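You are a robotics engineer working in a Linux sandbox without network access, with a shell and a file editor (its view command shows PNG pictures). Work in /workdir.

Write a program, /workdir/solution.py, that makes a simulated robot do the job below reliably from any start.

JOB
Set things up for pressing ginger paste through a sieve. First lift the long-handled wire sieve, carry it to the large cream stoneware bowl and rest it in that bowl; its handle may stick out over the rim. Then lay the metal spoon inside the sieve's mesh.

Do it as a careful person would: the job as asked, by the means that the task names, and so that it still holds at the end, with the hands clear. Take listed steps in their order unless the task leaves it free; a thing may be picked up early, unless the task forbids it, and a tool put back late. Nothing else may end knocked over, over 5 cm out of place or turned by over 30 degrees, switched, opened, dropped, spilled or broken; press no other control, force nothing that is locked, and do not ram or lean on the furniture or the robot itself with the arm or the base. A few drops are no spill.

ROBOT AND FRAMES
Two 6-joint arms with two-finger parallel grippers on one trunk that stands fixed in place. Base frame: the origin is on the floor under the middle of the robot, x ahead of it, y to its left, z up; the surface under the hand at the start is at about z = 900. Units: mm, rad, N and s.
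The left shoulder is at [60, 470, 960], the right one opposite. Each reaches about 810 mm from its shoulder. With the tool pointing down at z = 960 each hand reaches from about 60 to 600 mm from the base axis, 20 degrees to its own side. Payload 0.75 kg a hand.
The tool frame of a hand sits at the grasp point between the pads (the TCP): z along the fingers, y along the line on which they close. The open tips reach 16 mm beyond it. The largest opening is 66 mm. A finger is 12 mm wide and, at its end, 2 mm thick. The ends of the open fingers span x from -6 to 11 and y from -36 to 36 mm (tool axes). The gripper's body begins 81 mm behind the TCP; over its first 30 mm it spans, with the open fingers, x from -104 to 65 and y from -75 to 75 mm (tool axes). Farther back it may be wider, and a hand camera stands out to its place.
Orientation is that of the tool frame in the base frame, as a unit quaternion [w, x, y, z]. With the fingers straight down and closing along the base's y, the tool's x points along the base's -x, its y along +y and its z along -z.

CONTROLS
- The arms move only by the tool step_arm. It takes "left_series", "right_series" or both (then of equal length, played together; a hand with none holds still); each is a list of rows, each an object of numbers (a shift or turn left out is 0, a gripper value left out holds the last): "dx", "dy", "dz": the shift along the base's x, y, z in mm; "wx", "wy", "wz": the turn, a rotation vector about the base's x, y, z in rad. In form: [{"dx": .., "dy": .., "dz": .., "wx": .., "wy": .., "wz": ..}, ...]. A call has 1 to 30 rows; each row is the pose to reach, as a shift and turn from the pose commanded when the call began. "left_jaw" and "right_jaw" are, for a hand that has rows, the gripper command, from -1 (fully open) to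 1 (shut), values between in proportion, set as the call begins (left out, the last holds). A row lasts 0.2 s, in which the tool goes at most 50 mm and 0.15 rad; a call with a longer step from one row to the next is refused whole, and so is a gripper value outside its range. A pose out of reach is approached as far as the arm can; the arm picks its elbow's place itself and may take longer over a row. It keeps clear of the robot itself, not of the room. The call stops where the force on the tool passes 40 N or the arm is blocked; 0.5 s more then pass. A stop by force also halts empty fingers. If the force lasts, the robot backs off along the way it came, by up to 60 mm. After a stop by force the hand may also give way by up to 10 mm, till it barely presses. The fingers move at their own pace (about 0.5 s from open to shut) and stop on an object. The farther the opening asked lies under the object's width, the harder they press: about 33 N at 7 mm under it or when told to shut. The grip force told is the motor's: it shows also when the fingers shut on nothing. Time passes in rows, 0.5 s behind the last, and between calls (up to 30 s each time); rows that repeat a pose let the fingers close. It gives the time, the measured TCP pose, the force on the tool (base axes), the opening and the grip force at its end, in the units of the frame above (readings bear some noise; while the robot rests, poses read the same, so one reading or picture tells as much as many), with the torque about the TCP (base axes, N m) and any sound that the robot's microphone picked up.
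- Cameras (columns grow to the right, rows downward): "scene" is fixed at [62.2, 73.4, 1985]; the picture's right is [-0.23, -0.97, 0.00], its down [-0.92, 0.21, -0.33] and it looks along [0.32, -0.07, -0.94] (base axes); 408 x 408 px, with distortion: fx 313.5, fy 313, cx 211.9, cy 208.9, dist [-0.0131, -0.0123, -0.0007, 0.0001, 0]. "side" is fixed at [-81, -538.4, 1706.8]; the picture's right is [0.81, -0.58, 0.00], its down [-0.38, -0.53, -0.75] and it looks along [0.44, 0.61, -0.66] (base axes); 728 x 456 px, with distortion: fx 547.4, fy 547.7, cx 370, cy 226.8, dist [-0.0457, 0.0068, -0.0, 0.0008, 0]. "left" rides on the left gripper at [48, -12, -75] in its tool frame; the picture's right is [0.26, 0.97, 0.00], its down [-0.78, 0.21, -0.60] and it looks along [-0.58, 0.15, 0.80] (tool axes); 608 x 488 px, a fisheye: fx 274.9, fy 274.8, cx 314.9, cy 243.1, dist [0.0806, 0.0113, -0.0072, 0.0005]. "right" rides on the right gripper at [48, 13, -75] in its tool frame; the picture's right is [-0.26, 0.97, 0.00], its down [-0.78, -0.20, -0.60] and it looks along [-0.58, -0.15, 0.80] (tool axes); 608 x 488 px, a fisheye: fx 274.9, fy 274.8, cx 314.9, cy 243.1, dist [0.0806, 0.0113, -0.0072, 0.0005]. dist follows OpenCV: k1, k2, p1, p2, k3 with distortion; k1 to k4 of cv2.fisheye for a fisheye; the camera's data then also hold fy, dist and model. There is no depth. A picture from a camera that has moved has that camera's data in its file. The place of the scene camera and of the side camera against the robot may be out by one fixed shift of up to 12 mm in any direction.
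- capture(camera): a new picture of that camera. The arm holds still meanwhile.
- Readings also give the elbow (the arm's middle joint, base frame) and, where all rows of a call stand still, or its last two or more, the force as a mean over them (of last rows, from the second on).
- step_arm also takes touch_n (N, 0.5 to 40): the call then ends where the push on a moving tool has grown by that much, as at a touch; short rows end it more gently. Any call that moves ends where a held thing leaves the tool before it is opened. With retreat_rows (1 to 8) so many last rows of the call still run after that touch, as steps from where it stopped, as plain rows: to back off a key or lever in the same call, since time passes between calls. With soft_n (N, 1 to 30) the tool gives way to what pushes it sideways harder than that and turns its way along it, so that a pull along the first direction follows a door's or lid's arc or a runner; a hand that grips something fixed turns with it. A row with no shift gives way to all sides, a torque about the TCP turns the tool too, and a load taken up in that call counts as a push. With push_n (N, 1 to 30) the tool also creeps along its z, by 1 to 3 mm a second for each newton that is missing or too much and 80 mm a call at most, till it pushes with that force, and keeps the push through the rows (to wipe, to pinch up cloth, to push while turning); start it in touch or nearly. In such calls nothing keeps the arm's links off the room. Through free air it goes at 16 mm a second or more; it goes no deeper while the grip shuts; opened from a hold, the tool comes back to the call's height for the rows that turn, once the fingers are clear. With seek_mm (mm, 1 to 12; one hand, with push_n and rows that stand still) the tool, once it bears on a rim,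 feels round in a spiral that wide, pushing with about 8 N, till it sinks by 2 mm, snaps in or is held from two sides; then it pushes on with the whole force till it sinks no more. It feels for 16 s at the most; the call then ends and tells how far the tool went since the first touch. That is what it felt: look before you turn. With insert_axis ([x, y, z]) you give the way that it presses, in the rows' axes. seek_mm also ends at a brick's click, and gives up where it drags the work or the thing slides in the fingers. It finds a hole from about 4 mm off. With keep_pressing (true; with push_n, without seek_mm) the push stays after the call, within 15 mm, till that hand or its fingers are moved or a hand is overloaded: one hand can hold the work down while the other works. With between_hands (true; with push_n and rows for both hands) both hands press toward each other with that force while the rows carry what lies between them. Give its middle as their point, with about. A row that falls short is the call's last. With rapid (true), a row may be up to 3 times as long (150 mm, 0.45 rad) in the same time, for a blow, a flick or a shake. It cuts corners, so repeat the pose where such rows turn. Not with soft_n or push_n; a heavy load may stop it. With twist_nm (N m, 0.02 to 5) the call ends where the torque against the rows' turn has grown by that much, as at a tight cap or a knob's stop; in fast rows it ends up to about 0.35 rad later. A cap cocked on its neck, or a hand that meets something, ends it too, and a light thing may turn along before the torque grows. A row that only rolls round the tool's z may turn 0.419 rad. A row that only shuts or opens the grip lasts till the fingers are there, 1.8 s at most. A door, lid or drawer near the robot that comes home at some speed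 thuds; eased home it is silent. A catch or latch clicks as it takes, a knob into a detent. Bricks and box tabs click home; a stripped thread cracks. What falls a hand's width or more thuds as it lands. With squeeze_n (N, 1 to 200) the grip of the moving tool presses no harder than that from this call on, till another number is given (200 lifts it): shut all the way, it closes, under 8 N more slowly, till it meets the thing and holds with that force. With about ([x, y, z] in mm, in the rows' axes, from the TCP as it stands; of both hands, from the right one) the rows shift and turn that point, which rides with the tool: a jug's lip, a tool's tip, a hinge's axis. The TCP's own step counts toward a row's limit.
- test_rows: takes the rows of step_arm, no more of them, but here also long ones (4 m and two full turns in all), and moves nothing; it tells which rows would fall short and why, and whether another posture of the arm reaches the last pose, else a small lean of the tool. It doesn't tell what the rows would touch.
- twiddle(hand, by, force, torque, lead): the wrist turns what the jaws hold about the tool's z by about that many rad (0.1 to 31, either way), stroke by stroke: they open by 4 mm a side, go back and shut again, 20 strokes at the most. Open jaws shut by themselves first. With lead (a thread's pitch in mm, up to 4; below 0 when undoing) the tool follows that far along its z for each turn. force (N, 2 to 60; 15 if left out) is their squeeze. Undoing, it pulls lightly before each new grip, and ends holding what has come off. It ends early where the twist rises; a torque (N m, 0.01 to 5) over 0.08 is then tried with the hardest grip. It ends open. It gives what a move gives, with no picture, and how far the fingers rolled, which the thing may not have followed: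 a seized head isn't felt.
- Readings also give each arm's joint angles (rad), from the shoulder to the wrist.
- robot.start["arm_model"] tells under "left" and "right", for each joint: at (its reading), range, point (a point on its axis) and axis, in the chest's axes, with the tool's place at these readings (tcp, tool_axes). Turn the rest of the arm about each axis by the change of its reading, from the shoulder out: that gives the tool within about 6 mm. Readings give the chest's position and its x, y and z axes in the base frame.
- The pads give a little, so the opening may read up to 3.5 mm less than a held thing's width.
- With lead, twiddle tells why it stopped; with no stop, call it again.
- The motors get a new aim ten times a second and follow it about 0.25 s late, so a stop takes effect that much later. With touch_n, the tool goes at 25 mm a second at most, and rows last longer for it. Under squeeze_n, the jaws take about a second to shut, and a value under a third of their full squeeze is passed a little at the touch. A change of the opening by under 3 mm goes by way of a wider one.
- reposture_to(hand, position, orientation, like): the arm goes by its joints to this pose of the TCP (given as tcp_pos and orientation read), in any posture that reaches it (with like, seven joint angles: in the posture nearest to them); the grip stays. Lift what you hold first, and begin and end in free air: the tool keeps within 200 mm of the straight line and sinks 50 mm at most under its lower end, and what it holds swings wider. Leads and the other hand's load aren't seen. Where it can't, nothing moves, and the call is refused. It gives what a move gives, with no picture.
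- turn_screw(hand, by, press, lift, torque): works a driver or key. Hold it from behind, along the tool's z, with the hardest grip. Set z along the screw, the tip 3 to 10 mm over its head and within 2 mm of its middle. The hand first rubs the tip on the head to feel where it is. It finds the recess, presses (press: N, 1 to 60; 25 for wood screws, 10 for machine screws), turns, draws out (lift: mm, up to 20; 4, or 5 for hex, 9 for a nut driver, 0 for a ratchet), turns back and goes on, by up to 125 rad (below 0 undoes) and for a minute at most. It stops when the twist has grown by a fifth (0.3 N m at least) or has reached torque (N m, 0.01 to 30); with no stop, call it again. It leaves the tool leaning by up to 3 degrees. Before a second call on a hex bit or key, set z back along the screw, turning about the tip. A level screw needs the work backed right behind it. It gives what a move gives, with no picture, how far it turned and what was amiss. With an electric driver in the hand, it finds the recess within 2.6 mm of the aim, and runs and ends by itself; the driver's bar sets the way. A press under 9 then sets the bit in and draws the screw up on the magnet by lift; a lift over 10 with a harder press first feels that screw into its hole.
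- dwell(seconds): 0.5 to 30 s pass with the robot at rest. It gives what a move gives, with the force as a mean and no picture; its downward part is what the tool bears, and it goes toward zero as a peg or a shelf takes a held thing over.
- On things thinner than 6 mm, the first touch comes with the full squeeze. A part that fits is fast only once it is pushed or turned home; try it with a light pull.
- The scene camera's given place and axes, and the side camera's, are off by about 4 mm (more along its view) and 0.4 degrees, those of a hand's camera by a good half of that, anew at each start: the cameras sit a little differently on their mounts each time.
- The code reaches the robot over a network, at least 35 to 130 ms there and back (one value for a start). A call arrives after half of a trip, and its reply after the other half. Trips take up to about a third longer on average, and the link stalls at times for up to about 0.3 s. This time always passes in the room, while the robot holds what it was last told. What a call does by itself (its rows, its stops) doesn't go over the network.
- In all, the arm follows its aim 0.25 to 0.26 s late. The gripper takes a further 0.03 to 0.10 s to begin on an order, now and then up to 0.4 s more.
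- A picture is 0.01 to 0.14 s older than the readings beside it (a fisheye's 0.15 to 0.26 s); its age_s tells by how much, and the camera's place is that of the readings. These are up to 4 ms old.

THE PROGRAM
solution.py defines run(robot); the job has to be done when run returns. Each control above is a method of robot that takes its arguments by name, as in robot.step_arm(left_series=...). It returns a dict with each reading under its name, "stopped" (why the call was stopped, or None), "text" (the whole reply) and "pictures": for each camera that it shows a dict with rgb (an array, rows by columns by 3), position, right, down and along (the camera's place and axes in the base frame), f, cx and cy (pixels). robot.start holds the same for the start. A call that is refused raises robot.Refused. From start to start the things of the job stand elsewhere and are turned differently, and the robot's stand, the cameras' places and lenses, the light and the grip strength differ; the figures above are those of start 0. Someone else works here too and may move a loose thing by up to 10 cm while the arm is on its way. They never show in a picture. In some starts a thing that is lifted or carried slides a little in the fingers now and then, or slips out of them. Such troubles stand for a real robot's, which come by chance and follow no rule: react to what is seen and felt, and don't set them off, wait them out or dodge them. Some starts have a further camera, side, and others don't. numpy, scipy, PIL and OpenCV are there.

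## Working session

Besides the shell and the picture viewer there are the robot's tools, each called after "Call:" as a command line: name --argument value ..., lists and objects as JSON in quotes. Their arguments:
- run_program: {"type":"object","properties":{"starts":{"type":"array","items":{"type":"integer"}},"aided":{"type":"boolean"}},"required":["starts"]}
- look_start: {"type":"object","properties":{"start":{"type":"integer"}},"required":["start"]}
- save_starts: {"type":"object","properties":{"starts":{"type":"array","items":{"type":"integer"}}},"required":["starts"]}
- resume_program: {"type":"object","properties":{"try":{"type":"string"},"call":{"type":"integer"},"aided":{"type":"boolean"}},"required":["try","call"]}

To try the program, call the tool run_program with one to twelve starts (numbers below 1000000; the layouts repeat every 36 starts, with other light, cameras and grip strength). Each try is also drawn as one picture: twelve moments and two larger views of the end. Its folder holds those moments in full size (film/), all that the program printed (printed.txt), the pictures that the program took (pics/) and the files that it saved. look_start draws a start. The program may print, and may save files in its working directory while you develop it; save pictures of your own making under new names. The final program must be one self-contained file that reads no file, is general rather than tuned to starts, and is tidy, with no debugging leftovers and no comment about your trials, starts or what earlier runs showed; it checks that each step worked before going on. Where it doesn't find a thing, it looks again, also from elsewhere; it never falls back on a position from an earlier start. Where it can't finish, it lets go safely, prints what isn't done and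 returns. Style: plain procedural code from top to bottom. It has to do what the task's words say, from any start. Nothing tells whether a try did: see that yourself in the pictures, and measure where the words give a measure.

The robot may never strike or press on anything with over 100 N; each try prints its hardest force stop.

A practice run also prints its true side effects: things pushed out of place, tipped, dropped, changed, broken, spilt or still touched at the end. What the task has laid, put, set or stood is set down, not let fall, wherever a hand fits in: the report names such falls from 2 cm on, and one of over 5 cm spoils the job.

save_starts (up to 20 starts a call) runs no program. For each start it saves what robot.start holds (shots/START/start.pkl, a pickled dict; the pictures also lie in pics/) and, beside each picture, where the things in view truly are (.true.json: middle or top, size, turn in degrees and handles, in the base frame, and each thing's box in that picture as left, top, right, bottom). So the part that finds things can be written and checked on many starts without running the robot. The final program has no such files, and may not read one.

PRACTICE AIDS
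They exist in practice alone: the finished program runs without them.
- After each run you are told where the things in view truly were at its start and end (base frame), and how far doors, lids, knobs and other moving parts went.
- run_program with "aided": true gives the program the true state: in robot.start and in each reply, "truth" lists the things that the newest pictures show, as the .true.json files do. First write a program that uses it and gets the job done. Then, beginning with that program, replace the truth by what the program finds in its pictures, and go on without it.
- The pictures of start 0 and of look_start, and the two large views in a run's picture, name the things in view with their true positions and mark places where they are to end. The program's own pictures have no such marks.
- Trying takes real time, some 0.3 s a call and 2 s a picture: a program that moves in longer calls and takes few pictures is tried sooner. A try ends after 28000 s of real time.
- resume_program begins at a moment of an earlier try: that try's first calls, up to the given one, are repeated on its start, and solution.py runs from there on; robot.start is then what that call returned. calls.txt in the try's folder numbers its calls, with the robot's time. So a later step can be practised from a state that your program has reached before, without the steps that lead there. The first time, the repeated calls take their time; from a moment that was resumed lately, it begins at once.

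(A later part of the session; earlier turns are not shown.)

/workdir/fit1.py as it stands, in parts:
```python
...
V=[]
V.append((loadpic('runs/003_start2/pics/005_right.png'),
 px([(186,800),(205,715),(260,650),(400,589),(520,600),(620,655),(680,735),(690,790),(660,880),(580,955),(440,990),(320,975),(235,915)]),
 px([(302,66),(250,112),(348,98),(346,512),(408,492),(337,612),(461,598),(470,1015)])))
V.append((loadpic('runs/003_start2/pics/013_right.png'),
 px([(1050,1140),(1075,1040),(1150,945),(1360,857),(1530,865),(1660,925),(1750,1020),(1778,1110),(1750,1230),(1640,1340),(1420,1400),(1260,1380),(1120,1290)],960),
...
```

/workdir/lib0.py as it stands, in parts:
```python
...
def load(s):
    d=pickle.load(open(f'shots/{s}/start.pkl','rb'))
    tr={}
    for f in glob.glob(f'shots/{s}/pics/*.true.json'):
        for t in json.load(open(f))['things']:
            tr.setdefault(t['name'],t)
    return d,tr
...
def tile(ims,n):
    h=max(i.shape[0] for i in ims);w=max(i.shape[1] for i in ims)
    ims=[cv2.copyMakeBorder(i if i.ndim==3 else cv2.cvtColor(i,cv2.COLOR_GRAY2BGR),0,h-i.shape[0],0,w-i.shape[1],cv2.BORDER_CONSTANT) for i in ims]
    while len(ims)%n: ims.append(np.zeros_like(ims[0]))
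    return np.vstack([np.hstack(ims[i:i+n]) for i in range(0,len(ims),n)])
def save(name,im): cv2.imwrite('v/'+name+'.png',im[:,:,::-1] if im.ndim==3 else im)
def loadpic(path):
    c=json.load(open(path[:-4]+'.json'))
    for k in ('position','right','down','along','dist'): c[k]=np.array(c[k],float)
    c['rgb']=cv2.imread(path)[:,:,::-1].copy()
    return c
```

Call:
run_program --starts '[2]' --aided true

```text
start 2: the program ran to its end; ended at 236 s after 192 calls; force stops 0; side effects: none; picture: runs/007_start2/film.png
truly, at the start (base frame, mm): sieve middle [400.0, -180.0, 946.0], turned -90.0 degrees; stoneware mixing bowl middle [450.0, 120.0, 962.0], turned -90.0 degrees; spoon middle [569.0, -116.0, 909.0], turned 63.0 degrees; batter tub lid middle [473.0, -485.0, 1105.0], turned -90.0 degrees; batter tub middle [473.0, -485.0, 1003.0], turned -90.0 degrees; yellow citrus reamer middle [574.0, -287.0, 1030.0], turned -90.0 degrees; spare tub lid middle [627.0, -659.0, 1107.0], turned -90.0 degrees; juicer cup middle [566.0, -286.0, 961.0], turned -90.0 degrees; spare tub middle [627.0, -662.0, 1004.0], turned -90.0 degrees
truly, at the end (base frame, mm): sieve middle [385.0, -225.0, 939.0], turned -72.0 degrees; stoneware mixing bowl middle [450.0, 120.0, 962.0], turned -90.0 degrees; spoon middle [569.0, -116.0, 909.0], turned 63.0 degrees; juicer cup middle [566.0, -286.0, 961.0], turned -90.0 degrees; yellow citrus reamer middle [574.0, -287.0, 1030.0], turned -90.0 degrees; batter tub middle [470.0, -485.0, 1003.0], turned -94.0 degrees; batter tub lid middle [470.0, -485.0, 1105.0], turned -94.0 degrees; steel milk jug middle [669.0, -336.0, 947.0], turned -150.0 degrees; gold jar lid middle [694.0, -203.0, 1022.0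], turned -70.0 degrees; ginger paste jar middle [694.0, -203.0, 962.0], turned -70.0 degrees; hand soap bottle middle [733.0, -140.0, 986.0], turned -65.0 degrees; hand soap pump middle [725.0, -136.0, 1091.0], slid to -0.0 (shut 0.0, open 12.0); front lid clip middle [788.0, -216.0, 1100.0], turned to 0.0 degrees (shut 0.0, open 110.0)
truly, parts that move: hand soap pump slides from 0 (shut) to 12 (open) mm: -0 at the start, -0 to -0 on the way, -0 at the end; front lid clip turns from 0 (shut) to 110 (open) degrees: 0 at the start, 0 to 0 on the way, 0 at the end
 163.3 [ 406.1 -316.6  930.2] [96.9 15.1 -0.6] F [2.6 0.6 7.4] T [-0.12, 0.31, 0.13] w 23.8 2.5 None []
jaw t 165.1 [ 405.1 -316.5  928. ] [96.9 15.1 -0.1] F [-5.  -0.5  2.9] T [0.07, -0.28, -0.08] w 53.0 0.1 None []
=== xs 170 th 15 dz -10 pitch -21.1 -80.0 [ 407. -319.  926.]
go t 168.4 [ 408.9 -326.1  980.2] [99.8 15.1 -0.5] F [17.4  5.1  2.1] T [-0.17, 0.32, 0.12] w 53.0 0.2 None []
go t 171.6 [ 403.6 -314.   917.5] [100.1  15.2  -0.3] F [-10.8  -1.6   2.9] T [0.13, -0.15, -0.16] w 52.6 0.0 None []
jaw t 173.4 [ 403.6 -313.7  916.5] [100.2  15.2  -0.1] F [-11.2  -1.4   2.4] T [0.1, -0.27, -0.21] w 21.4 33.0 None []
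RES   F 33 pitch -19.4 21.1
RES   F 20 pitch -7.9 21.1
RES 170 15 -10 [-21.  -19.4 -19.4  -7.9]
go t 183.7 [ 407.2 -314.1  921.6] [100.5  15.1  -0.7] F [-2.4  0.4  4.3] T [0.15, -0.31, -0.15] w 21.4 4.1 None []
jaw t 185.5 [ 406.1 -314.3  920.5] [100.5  15.1  -0.5] F [-0.2  0.1  5.3] T [0.02, 0.16, -0.05] w 52.3 0.1 None []
=== xs 108 th 10 dz 0 pitch -21.0 -76.0 [ 409. -322.  926.]
go t 189.2 [ 396.8 -275.4 1010.3] [103.9  10.1  -0.3] F [-1.1 -0.5 -8.8] T [0.23, -0.31, -0.03] w 52.3 0.1 None []
go t 192.6 [ 394.2 -264.1  947.8] [104.4   9.7   0. ] F [-0.1  0.1  5.6] T [-0.21, 0.29, 0.06] w 52.3 0.1 None []
jaw t 194.4 [ 394.4 -264.3  947.7] [104.2  10.1   0.1] F [-1.5  0.3  5.9] T [-0.23, -0.04, -0.03] w 23.4 33.1 None []
RES   F 33 pitch -21.0 23.4
RES   F 20 pitch -20.5 23.4
RES   F 20 pitch -20.5 23.4
RES   F 13 pitch -11.0 23.4
RES 108 10 0 [-21.  -21.  -21.  -20.5 -20.5 -11. ]
go t 208.7 [ 394.7 -265.9  950.3] [104.1  10.   -0.3] F [14.9  7.5  1.7] T [-0.23, 0.24, 0.03] w 23.4 3.7 None []
jaw t 210.9 [ 394.7 -266.   950.4] [104.2   9.9  -0.3] F [1.2 0.  0.6] T [0.1, 0.09, 0.0] w 52.3 0.1 None []
=== xs 125 th 25 dz -4 pitch -21.0 -74.0 [ 414. -326.  926.]
go t 214.6 [ 403.6 -292.9 1007.7] [105.6  25.2  -1.2] F [11.6  3.3  4.4] T [-0.17, 0.34, 0.14] w 52.3 0.0 None []
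go t 217.8 [ 399.7 -283.9  936.4] [106.   25.    0.3] F [-7.5 -3.3  1.7] T [-0.13, 0.09, 0.1] w 52.3 0.1 None []
jaw t 219.6 [ 399.8 -283.6  936.4] [106.   25.    0.2] F [-6.3 -3.   2.2] T [-0.1, 0.17, 0.1] w 22.2 32.8 None []
RES   F 33 pitch -21.6 22.2
RES   F 20 pitch -17.9 22.2
RES   F 16 pitch -0.9 22.2
RES 125 25 -4 [-21.  -21.6 -21.6 -17.9  -0.9]
go t 232.6 [ 401.7 -283.   943.5] [106.3  25.1  -1. ] F [0.6 0.3 5.3] T [0.02, -0.26, -0.12] w 22.6 4.2 None []
jaw t 234.3 [ 401.2 -282.7  943.2] [106.4  25.3  -0.8] F [1.  0.8 5.7] T [-0.13, 0.19, 0.1] w 52.6 0.0 None []
```

```bash
cd /workdir; grep -E '^(RES|===)' runs/007_start2/printed.txt; grep stopped runs/007_start2/printed.txt | cut -c1-250
```

```text
=== xs 140 th 10 dz 0 pitch -6.3 -90.0 [ 400. -288.  961.]
RES   F 33 pitch -5.8 22.6
RES   F 19 pitch 6.7 22.6
RES 140 10 0 [-6.3 -5.8 -5.8  6.7]
=== xs 140 th 10 dz -10 pitch -6.3 -88.0 [ 400. -292.  961.]
RES   F 33 pitch -0.5 20.3
RES   F 20 pitch 7.4 20.7
RES 140 10 -10 [-6.8 -0.5 -0.5  7.4]
=== xs 140 th 10 dz 8 pitch -6.3 -86.0 [ 407. -298.  961.]
RES   F 19 pitch -6.3 0.0
RES   F 19 pitch -6.3 0.0
RES   F 18 pitch -6.3 0.0
RES   F 18 pitch -6.3 0.0
RES   F 18 pitch -6.3 0.0
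RES   F 19 pitch -6.3 0.0
RES 140 10 8 [-6.2 -7.9 -6.3 -6.3 -6.3 -6.3 -6.3 -6.3]
=== xs 140 th 35 dz 0 pitch -21.0 -83.0 [ 406. -318.  926.]
RES   F 26 pitch -21.0 0.0
RES   F 26 pitch -21.0 0.0
RES   F 26 pitch -21.0 0.0
RES   F 26 pitch -21.0 0.0
RES   F 26 pitch -21.0 0.0
RES   F 26 pitch -21.0 0.0
RES 140 35 0 [-21. -21. -21. -21. -21. -21. -21. -21.]
=== xs 140 th 35 dz -10 pitch -21.0 -83.0 [ 406. -318.  926.]
RES   F 25 pitch -21.0 0.0
RES   F 25 pitch -21.0 0.0
RES   F 25 pitch -21.0 0.0
RES   F 25 pitch -21.0 0.0
RES   F 24 pitch -21.0 0.0
RES   F 25 pitch -21.0 0.0
RES 140 35 -10 [-21. -21. -21. -21. -21. -21. -21. -21.]
=== xs 170 th 15 dz 0 pitch -21.0 -83.0 [ 406. -318.  926.]
RES   F 33 pitch -9.5 23.8
RES   F 20 pitch -9.0 23.8
RES   F 20 pitch -9.5 23.8
RES   F 13 pitch -8.9 23.8
RES   F 10 pitch -8.4 23.8
RES   F 7 pitch -8.4 24.2
RES 170 15 0 [-21.1 -10.   -9.5  -9.   -9.5  -8.9  -8.4  -8.4]
=== xs 170 th 15 dz -10 pitch -21.1 -80.0 [ 407. -319.  926.]
RES   F 33 pitch -19.4 21.1
RES   F 20 pitch -7.9 21.1
RES 170 15 -10 [-21.  -19.4 -19.4  -7.9]
=== xs 108 th 10 dz 0 pitch -21.0 -76.0 [ 409. -322.  926.]
RES   F 33 pitch -21.0 23.4
RES   F 20 pitch -20.5 23.4
RES   F 20 pitch -20.5 23.4
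RES   F 13 pitch -11.0 23.4
RES 108 10 0 [-21.  -21.  -21.  -20.5 -20.5 -11. ]
=== xs 125 th 25 dz -4 pitch -21.0 -74.0 [ 414. -326.  926.]
RES   F 33 pitch -21.6 22.2
RES   F 20 pitch -17.9 22.2
RES   F 16 pitch -0.9 22.2
RES 125 25 -4 [-21.  -21.6 -21.6 -17.9  -0.9]
go t 79.7 [ 411.2 -286.5  997.7] [103.   35.4 -10.2] F [-1.4  1.5  1.3] T [0.17, -0.18, -0.17] w 52.6 0.1 stopped in row 5 (right hand): the arm was blocked (hand on something outside); the commanded pose is now the measured one []
go t 102.2 [ 414.3 -286.1  997.6] [103.4  35.1 -11.5] F [-0.5  0.5 -0.3] T [0.18, -0.11, -0.15] w 0.0 26.0 stopped in row 8 (right hand): the arm was blocked (hand on something outside); the commanded pose is now the measured one []
go t 110.8 [ 413.4 -283.7  997.4] [103.1  35.3 -10.5] F [0.  0.4 1.6] T [0.11, -0.26, -0.2] w 53.0 0.1 stopped in row 5 (right hand): the arm was blocked (hand on something outside); the commanded pose is now the measured one []
go t 133.4 [ 415.7 -280.8  997.9] [104.   35.3 -12.3] F [ 3.8  0.9 17.5] T [0.04, -0.36, -0.28] w 0.0 24.7 stopped in row 8 (right hand): the arm was blocked (hand on something outside); the commanded pose is now the measured one []
```

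```bash
cd /workdir
cat > vision.py <<'E'
import cv2
import numpy as np
from scipy.spatial.transform import Rotation as Rot

COUNTER = 900.0
RNG = np.random.default_rng(0)


def project(cam, points):
    """Pixel columns and rows of points in the base frame."""
    axes = np.array([cam["right"], cam["down"], cam["along"]], np.float32)
    local = (np.asarray(points, np.float32) - np.asarray(cam["position"], np.float32)) @ axes.T
    x, y, z = local[..., 0], local[..., 1], local[..., 2]
    k = [float(v) for v in cam["dist"]]
    if cam["model"] == "fisheye":
        r = np.hypot(x, y) + 1e-6
        t = np.arctan2(r, z)
        s = t * t
        gain = t * (1 + s * (k[0] + s * (k[1] + s * (k[2] + s * k[3])))) / r
    else:
        z = np.maximum(z, 1.0)
        s = np.minimum((x * x + y * y) / (z * z), 1.5)
        gain = (1 + s * (k[0] + s * k[1])) / z
    return cam["f"] * x * gain + cam["cx"], cam["fy"] * y * gain + cam["cy"]


def edge_field(cam, usable=None):
    rgb = cv2.GaussianBlur(cam["rgb"].astype(np.float32), (0, 0), 0.7)
    rgb = rgb - cv2.GaussianBlur(rgb, (0, 0), 2.5)
    gx = cv2.Sobel(rgb, cv2.CV_32F, 1, 0, scale=1 / 8)
    gy = cv2.Sobel(rgb, cv2.CV_32F, 0, 1, scale=1 / 8)
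    xx, yy, xy = (gx * gx).mean(2), (gy * gy).mean(2), (gx * gy).mean(2)
    floor = max(2.0 ** 2, 9 * np.percentile(xx + yy, 40))
    field = np.dstack([yy - xx, -2 * xy, xx + yy]) / (xx + yy + floor)[..., None]
    if usable is not None:
        field *= usable[..., None]
    field[[0, -1]] = 0
    field[:, [0, -1]] = 0
    return field.astype(np.float32)


def line(corners, step, weight=1.0):
    corners = np.asarray(corners, float)
    along = np.r_[0, np.cumsum(np.linalg.norm(np.diff(corners, axis=0), axis=1))]
    count = max(2, round(along[-1] / step))
    at = (np.arange(count) + 0.5) * along[-1] / count
    here, ahead = (np.stack([np.interp(s, along, c) for c in corners.T], 1) for s in (at, at + 0.5))
    return np.c_[here, 2 * (ahead - here), np.full(count, weight), np.zeros(count)]


def spots(points, weight):
    points = np.asarray(points, float)
    return np.c_[points, np.tile([1, 0, 0, 0, weight], (len(points), 1))]


def ring(rx, ry=None, x=0.0, z=0.0, count=72):
    a = np.linspace(0, 2 * np.pi, count + 1)
    return np.c_[x + rx * np.cos(a), (ry or rx) * np.sin(a), np.full(count + 1, z)]


def turns(poses):
    return Rot.from_euler("ZYX", np.atleast_2d(poses)[:, 3:] * [1, -1, 1], degrees=True)


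def scores(cam, field, model, poses):
    out = []
    for part in np.array_split(poses, 1 + len(poses) * len(model) // 200000):
        R = turns(part).as_matrix().astype(np.float32).transpose(0, 2, 1)
        points = model[:, :3].astype(np.float32) @ R + part[:, None, :3].astype(np.float32)
        u, v = project(cam, points)
        du, dv = project(cam, points + model[:, 3:6].astype(np.float32) @ R)
        du, dv = du - u, dv - v
        seen = cv2.remap(field, u, v, cv2.INTER_LINEAR)
        along = (seen[..., 0] * (du * du - dv * dv) + seen[..., 1] * 2 * du * dv) / (du * du + dv * dv + 1e-9)
        out.append(along @ model[:, 6] + seen[..., 2] @ model[:, 7])
    return np.concatenate(out) / np.maximum(model[:, 6:], 0).sum()


def blurred(cam, field, place, mm):
    sigma = mm * cam["f"] / np.linalg.norm(np.asarray(cam["position"]) - place[:3])
    return cv2.GaussianBlur(field, (0, 0), max(0.6, sigma))


def refine(cam, field, model, pose, spread, prior=None, blurs=(4, 2, 1)):
    mean, spread = np.array(pose, float), np.array(spread, float)
    cov = np.diag(spread ** 2)
    for mm in blurs:
        soft = blurred(cam, field, mean, mm)
        cov = cov + np.diag((0.08 * mm * spread) ** 2)
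        for _ in range(6):
            poses = RNG.multivariate_normal(mean, cov, 250)
            value = scores(cam, soft, model, poses)
            if prior is not None:
                value = value / value.max() - 0.01 * (((poses - prior[0]) / prior[1]) ** 2).sum(1)
            best = poses[np.argsort(-value)[:25]]
            cov = 0.3 * cov + 0.7 * (best - mean).T @ (best - mean) / len(best)
            mean = best.mean(0)
    return mean, scores(cam, soft, model, mean[None])[0]


def grid(*ranges):
    return np.stack(np.meshgrid(*ranges, indexing="ij"), -1).reshape(-1, len(ranges)).astype(float)
E
cat > t_shape.py <<'E'
from lib0 import *
import vision as V
from scipy.optimize import minimize
np.set_printoptions(suppress=True,precision=1,linewidth=150)
def sieve(p):
    R,zr,xk,yk,xe,ye,yr,hk,hw=p
    half=[(R-2,yr,0),(xk,yk,0),(xe-ye,ye,0)]+[(xe-ye+ye*np.sin(a),ye*np.cos(a),0) for a in np.linspace(.4,np.pi/2,4)]
    half=np.array(half); wire=np.r_[half,half[-2::-1]*[1,-1,1]]
    hook=[(-R,hw,0),(-hk+6,hw,0),(-hk,hw-6,0),(-hk,-hw+6,0),(-hk+6,-hw,0),(-R,-hw,0)]
    def ln(c,n):
        c=np.array(c,float);L=np.linalg.norm(np.diff(c,axis=0),axis=1).sum();return V.line(c,L/n)
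    return np.r_[ln(V.ring(R,z=zr),72),ln(wire,70),ln(hook,8)]
p0=np.array([87,0,120,9.3,237,12.2,19,106,15.])
def draw(c,model,pose,sc=1):
    im=cv2.resize(c['rgb'],None,fx=sc,fy=sc,interpolation=cv2.INTER_CUBIC).copy()
    u,v=V.project(c,V.turns(pose)[0].apply(model[:,:3])+pose[:3])
    for a,b,w in zip(u,v,model[:,6]+model[:,7]): cv2.circle(im,(int((a+.5)*sc),int((b+.5)*sc)),1,(0,255,0) if w>0 else (255,0,0),-1)
    return im
if __name__=='__main__':
    views=[]
    for s in [2,10,15,18,22,35,3,11,4,9,23,26]:
        d,tr=load(s);m=np.array(tr['sieve']['centre'])
        views.append((d['pictures']['scene'],np.array([m[0],m[1]+63,980,-90,-6.3,0]),0))
    for f in ['003_start2/pics/002','003_start2/pics/005','003_start2/pics/009','003_start2/pics/013','003_start2/pics/017','004_start2/pics/019','004_start2/pics/022','004_start2/pics/009']:
        views.append((loadpic(f'runs/{f}_right.png'),np.array([400,-117,980,-90,-6.3,0.]),1))
    M=sieve(p0);F=[];P=[]
    for c,pose,hand in views:
        fld=V.edge_field(c,(cv2.erode((cv2.GaussianBlur(c['rgb'].max(2),(0,0),2)>45).astype(np.uint8),np.ones((9,9)))>0) if hand else None)
        g=V.grid(np.arange(-32,33,4),np.arange(-32,33,4),[-10,0,10] if hand else [0],np.arange(-9,10,3),[0],[0])+pose
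        b=g[V.scores(c,V.blurred(c,fld,pose,3),M,g).argmax()]
        q,sc=V.refine(c,fld,M,b,[4,4,5,2,2,2] if hand else [4,4,0,2,0,0],blurs=(3,2,1))
        F.append(V.blurred(c,fld,pose,1));P.append(q);print(hand,q-pose,'%.2f'%sc)
    p=p0.copy()
    for it in range(2):
        def f(x):
            n=len(p0);M=sieve(x)
            return -sum(V.refine(c,fl,M,q,np.array([1,1,1.5,.7,.7,.7])*(1 if h else np.array([1,1,0,1,0,0])),blurs=(0.3,))[1] for (c,_,h),fl,q in zip(views,F,P))
        for i in range(len(p)):
            ds=np.array([-2,-1,0,1,2])*(0.5 if i in(3,5) else 1.2)
            vals=[f(p+np.eye(len(p))[i]*dd) for dd in ds]
            p[i]+=ds[np.argmin(vals)]
        print(p,min(vals))
        P=[V.refine(c,fl,sieve(p),q,np.array([2,2,2.5,1,1,1])*(1 if h else np.array([1,1,0,1,0,0])),blurs=(1,0.3,))[0] for (c,_,h),fl,q in zip(views,F,P)]
    for (c,pose,h),q in zip(views,P):
        if h: print(q-pose)
    save('a',tile([draw(c,sieve(p),q) for (c,_,h),q in zip(views,P) if h][1:7],3))
E
time python3 t_shape.py
```

```text
0 [-3.2 -3.   0.  -1.7  0.   0. ] 0.61
0 [-13.5  -3.1   0.    1.2   0.    0. ] 0.57
0 [-6.6 -7.3  0.   0.7  0.   0. ] 0.50
0 [  2.7 -10.1   0.   -0.5   0.    0. ] 0.55
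0 [ 7.2  2.4  0.  -0.1  0.   0. ] 0.58
0 [3.5 1.8 0.  0.3 0.  0. ] 0.60
0 [-7.9  5.3  0.   0.4  0.   0. ] 0.66
0 [-10.4   9.4   0.   -0.6   0.    0. ] 0.56
0 [-1.5 -1.3  0.  -1.5  0.   0. ] 0.59
0 [-13.9 -13.7   0.   -1.5   0.    0. ] 0.56
0 [8.8 1.  0.  0.8 0.  0. ] 0.56
0 [-2.7  0.4  0.  -1.3  0.   0. ] 0.68
1 [  4.4 -13.6 -12.2  -4.8   5.1  -4.6] 0.50
1 [  6.4 -14.7 -15.   -2.7  -1.6  -4.9] 0.58
1 [  7.2 -11.7 -10.4  -3.7   1.8  -3.1] 0.63
1 [ 10.2 -11.3  -5.2  -4.    2.1  -1.1] 0.66
1 [  1.5  -5.5 -12.5  -3.    2.2  -4.7] 0.59
1 [  4.2  -7.5 -11.8  -3.3   1.5  -3.4] 0.62
1 [ 4.4 -6.5 -9.3 -2.9  2.1 -3.8] 0.62
1 [ -0.9 -18.2  -1.2  -3.8   3.5  -3.1] 0.54
[ 88.2  -1.2 121.2   8.8 238.2  12.2  20.2 106.   16.2] -11.394162499876774
[ 88.2  -1.2 120.    9.3 238.2  12.2  20.2 106.   16.2] -11.42012186142066
[  5.2 -11.8 -14.   -5.    6.4  -3.8]
[  7.5 -13.4 -15.   -3.   -1.3  -5.2]
[  7.4  -7.8 -11.5  -3.8   2.4  -3. ]
[10.2 -7.8 -6.4 -3.8  2.7 -0.9]
[  1.5  -1.  -13.7  -2.9   1.6  -4.4]
[  4.5  -3.9 -13.6  -3.4   1.3  -3.7]
[ 5.  -5.4 -9.  -3.1  2.2 -3.9]
[  0.8 -18.3  -1.9  -4.1   3.3  -2.4]
real	0m35.366s
user	0m34.408s
sys	0m0.478s
```

View /workdir/v/a.png

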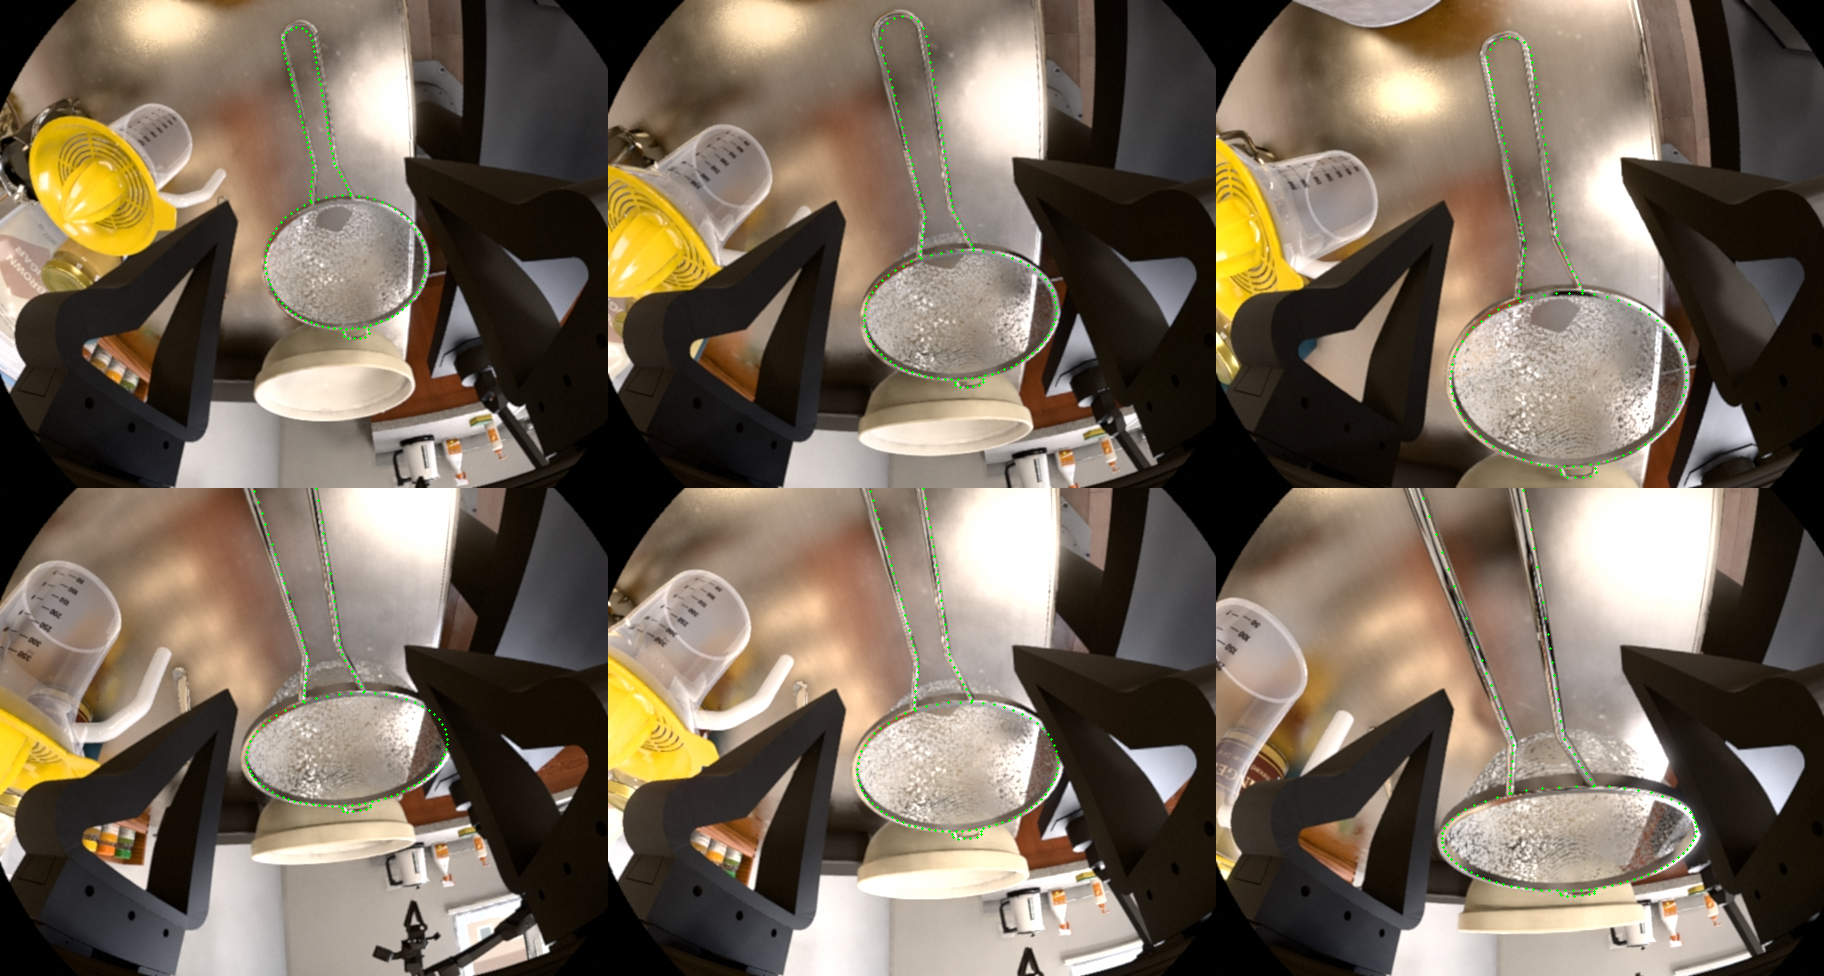

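```bash
cd /workdir; cat >> vision.py <<'E'


def mirrored(half):
    half = np.array(half, float)
    return np.r_[half, half[-2::-1] * [1, -1, 1]]


def peaks(poses, values, count, apart):
    found = []
    for i in np.argsort(-values)[:3000]:
        if all(np.linalg.norm(poses[i, :2] - p[:2]) > apart for p in found):
            found.append(poses[i])
            if len(found) == count:
                break
    return found


BOWL_RIM = line(ring(127.0), 10)
SIEVE_RIM = line(ring(88.0, z=-1), 8)
SIEVE_MESH = spots(np.r_[ring(68, z=-25, count=13)[1:], ring(42, z=-55, count=9)[1:]], 1.0)
SIEVE_WIRE = line(mirrored([(86, 20, 0), (120, 9.3, 0), (226, 12.2, 0), (234, 9, 0), (238, 0, 0)]), 4.5)
SIEVE_HOOK = line(mirrored([(-88, 16, 0), (-100, 16, 0), (-106, 10, 0), (-106, 0, 0)]), 8)
SIEVE = np.r_[SIEVE_RIM, SIEVE_WIRE, SIEVE_HOOK]
SPOON_HEAD = np.r_[line(ring(30, 18.5, 63, 10), 7),
                   spots(np.r_[ring(20, 11, 63, 6, 9)[1:], [(56, 0, 2), (70, 0, 2)]], 1.0)]
SPOON_STEM = np.r_[line([(-92, 5, 4), (-75, 5.5, 5), (28, 3, 12)], 6), line([(-92, -5, 4), (-75, -5.5, 5), (28, -3, 12)], 6)]
SPOON_CLEAR = spots(np.r_[ring(44, 32, 63, 0, 14)[[0, 1, 2, 3, 4, 5, 9, 10, 11, 12, 13]],
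                          grid(np.arange(-90, 21, 18), [-17, 17], [0]), [(-108, 0, 0), (-118, 0, 0)]], -1.5)
SPOON = np.r_[SPOON_HEAD, SPOON_STEM, SPOON_CLEAR]
XS, YS = (150, 850), (-600, 600)


def on_counter(step, z):
    return grid(np.arange(*XS, step), np.arange(*YS, step), [COUNTER + z], [0], [0], [0])


def find_bowl(cam, field):
    poses = on_counter(6, 125)
    value = scores(cam, blurred(cam, field, poses.mean(0), 3), BOWL_RIM[::2], poses)
    fits = [refine(cam, field, BOWL_RIM, p, [4, 4, 0, 0, 0, 0], blurs=(2,)) for p in peaks(poses, value, 3, 30)]
    return sorted(fits, key=lambda f: -f[1])


def find_sieve(cam, field):
    poses = on_counter(6, 82)
    soft = blurred(cam, field, poses.mean(0), 3)
    value = scores(cam, soft, np.r_[SIEVE_RIM[::2], SIEVE_MESH[::2]], poses)
    fits = []
    for p in peaks(poses, value, 5, 25):
        near = np.r_[grid([-6, 0, 6], [-6, 0, 6], [-2], np.arange(-180, 180, 2.5), [-6.3], [0]),
                     grid([-6, 0, 6], [-6, 0, 6], [5], np.arange(-180, 180, 2.5), [-21], [0])] + p
        best = near[scores(cam, soft, SIEVE[::2], near).argmax()]
        fits.append(refine(cam, field, np.r_[SIEVE, SIEVE_MESH], best, [4, 4, 0, 2, 0, 0], blurs=(2, 1)))
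    return sorted(fits, key=lambda f: -f[1])


def find_spoon(cam, field):
    heads = on_counter(5, 0)
    soft = blurred(cam, field, heads.mean(0), 3)
    blob = np.r_[spots(np.r_[ring(14, z=8, count=8)[1:], [(0, 0, 5)]], 1.0), spots(ring(42, count=12)[1:], -0.6)]
    fits = []
    for p in peaks(heads, scores(cam, soft, blob, heads), 25, 25):
        near = grid(np.arange(-12, 13, 4), np.arange(-12, 13, 4), [0], np.arange(-180, 180, 4), [0], [0]) + p
        near[:, :2] -= 63 * np.c_[np.cos(np.radians(near[:, 3])), np.sin(np.radians(near[:, 3]))]
        value = scores(cam, soft, SPOON[::2], near)
        fits.append((near[value.argmax()], value.max()))
    fits = sorted(fits, key=lambda f: -f[1])[:4]
    fits = [refine(cam, field, SPOON, p, [4, 4, 0, 3, 0, 0], blurs=(2, 1)) for p, _ in fits]
    return sorted(fits, key=lambda f: -f[1])
E
cat > t_scene.py <<'E'
from lib0 import *
import vision as V, time, sys
from multiprocessing import Pool
np.set_printoptions(suppress=True,precision=0,linewidth=170)
cv2.setNumThreads(1)
camn=sys.argv[1]
def wrap(a): return (a+180)%360-180
def rep(fits,t,yaw):
    p,s=fits[0];e=p[:2]-t[:2]
    o=[f[1] for f in fits if np.linalg.norm(f[0][:2]-t[:2])>30]
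    ye=wrap(p[3]-yaw) if yaw is not None else 0
    return '%s[%4.0f %4.0f %4.0f] %.2f/%.2f'%('!!' if np.linalg.norm(e)>30 or abs(ye)>10 else '  ',*e,ye,s,max(o+[0]))
def one(s):
    d,tr=load(s);c=d['pictures'][camn];t0=time.time();f=V.edge_field(c)
    m=np.array(tr['sieve']['centre']);y=np.radians(tr['sieve']['yaw']);m[:2]-=63*np.array([np.cos(y),np.sin(y)])
    fs=V.find_sieve(c,f)
    return '%3d'%s+rep(V.find_bowl(c,f),np.array(tr['stoneware mixing bowl']['centre']),None)+rep(fs,m,tr['sieve']['yaw'])+' %3.0f'%fs[0][0][4]+rep(V.find_spoon(c,f),np.array(tr['spoon']['centre']),tr['spoon']['yaw'])+' %.1fs'%(time.time()-t0)
S=eval(sys.argv[2])
for l in Pool(2).map(one,S): print(l)
E
OMP_NUM_THREADS=1 python3 t_scene.py scene "range(36)"
```

```text
  0  [   5   -6    0] 0.89/0.00!![ 416 -285 -174] 0.43/0.43  -6!![-267  342 -176] 0.38/0.38 1.0s
  1  [   2    7    0] 0.90/0.33!![  -4    8 -157] 0.46/0.36  -6!![ -40  196 -178] 0.44/0.44 1.0s
  2  [   0   -4    0] 0.90/0.00  [  -4   -2   -1] 0.61/0.43  -6  [  -0   -2   -1] 0.49/0.47 1.0s
  3  [  -3   10    0] 0.84/0.00  [  -8    2   -4] 0.65/0.33 -21!![-292 -293   89] 0.40/0.40 1.0s
  4  [   1    2    0] 0.91/0.00  [  -3   -2   -1] 0.60/0.43  -6!![-326  537  167] 0.45/0.45 1.0s
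  5  [   3   -2    0] 0.88/0.28  [  -5   -7    1] 0.59/0.46  -6  [   1   -6    3] 0.44/0.41 1.0s
  6  [   9   -3    0] 0.88/0.00  [   8   -6    1] 0.61/0.39  -6  [  11   -2   -2] 0.52/0.46 1.0s
  7  [   8   -4    0] 0.88/0.00  [   2   -2    1] 0.49/0.44  -6  [  13   -9   -2] 0.49/0.45 0.9s
  8  [   3    3    0] 0.92/0.00  [   5    1  -10] 0.41/0.41  -6  [  11    5    1] 0.53/0.48 0.9s
  9  [  -9  -10    0] 0.84/0.25  [ -14  -14   -1] 0.52/0.44  -6  [ -12  -15    4] 0.44/0.41 1.0s
 10  [  -9   -1    0] 0.88/0.00  [ -14   -4    1] 0.60/0.43  -6!![-331 -309  159] 0.54/0.54 1.0s
 11  [  -9    5    0] 0.89/0.00  [  -9    4   -1] 0.58/0.39  -6  [  -2    7   -0] 0.48/0.46 1.0s
 12  [  -5    7    0] 0.85/0.00  [  -8    4    0] 0.49/0.30  -6!![-414 -129   81] 0.45/0.45 1.0s
 13  [   8   -9    0] 0.84/0.00!![   0  -13  -23] 0.39/0.32  -6  [   6   -8    1] 0.47/0.41 1.1s
 14  [  -0   -1    0] 0.90/0.00  [  -1   -1    2] 0.55/0.43  -6!![-341  267  -90] 0.47/0.47 1.1s
 15  [  -4   -4    0] 0.91/0.30  [  -2   -6   -1] 0.56/0.42  -6!![-460 -245  115] 0.47/0.47 1.0s
 16  [  13   13    0] 0.84/0.29!![  11   13 -162] 0.36/0.32  -6!![  93  206   84] 0.45/0.45 1.0s
 17  [  -9   -0    0] 0.85/0.00!![ -14   15 -159] 0.44/0.35 -21  [ -10   -7    3] 0.46/0.39 1.0s
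 18  [   3   -7    0] 0.91/0.00  [   2  -11   -0] 0.59/0.38  -6!![-195  391 -176] 0.47/0.47 1.1s
 19  [   3   11    0] 0.86/0.00  [  13   14   -0] 0.49/0.49  -6!![  -6  217  -13] 0.35/0.35 1.0s
 20  [   6  -13    0] 0.90/0.00!![   2    2 -156] 0.44/0.31 -21  [   6  -21    4] 0.58/0.50 1.1s
 21  [  -9    2    0] 0.89/0.00!![ -12    5 -159] 0.48/0.39  -6!![  67  214    2] 0.49/0.49 1.1s
 22  [   6    3    0] 0.91/0.00  [   7    4   -0] 0.60/0.41  -6  [  11    4   -3] 0.49/0.47 1.1s
 23  [   9    4    0] 0.81/0.00  [   9    0    1] 0.57/0.34  -6!![  14  384  175] 0.46/0.46 1.0s
 24  [  -3    4    0] 0.83/0.00!![ 406 -253   94] 0.43/0.43  -6!![-261  354   31] 0.37/0.37 1.0s
 25  [  -5    1    0] 0.80/0.26  [  -7   -0    1] 0.50/0.43  -6!![-356  160  -86] 0.48/0.48 1.0s
 26  [  -1    2    0] 0.87/0.34  [  -3   -1   -1] 0.69/0.46  -6!![-381  433   85] 0.44/0.44 1.0s
 27  [  15   -2    0] 0.81/0.00!![  14    7 -161] 0.51/0.37  -6!![  16  123 -164] 0.49/0.49 1.0s
 28  [  -1   16    0] 0.85/0.00  [  -0    8   -5] 0.60/0.31 -21  [  -2   12    3] 0.47/0.46 1.0s
 29  [  -1    4    0] 0.81/0.00  [  -7    1   -1] 0.49/0.35  -6!![-226  602   -2] 0.43/0.43 1.0s
 30  [  11  -10    0] 0.86/0.32  [  12  -18   -0] 0.46/0.38  -6  [  16  -18   -2] 0.49/0.49 1.0s
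 31  [  -1  -13    0] 0.84/0.26!![   0  -16   17] 0.46/0.30  -6!![-350  246  174] 0.44/0.44 1.0s
 32  [   3   10    0] 0.84/0.00  [   2    6    1] 0.53/0.35  -6  [   3    7    4] 0.48/0.38 1.0s
 33  [  10  -15    0] 0.90/0.00  [   6  -18    1] 0.51/0.40  -6!![ 134  185  127] 0.46/0.46 1.0s
 34  [  18   -3    0] 0.91/0.00  [  20   -4   -0] 0.51/0.48  -6!![-293 -330    1] 0.44/0.44 1.0s
 35  [   7    3    0] 0.87/0.00  [   2    3   -1] 0.57/0.29  -6  [  13    2   -0] 0.53/0.41 1.0s
```

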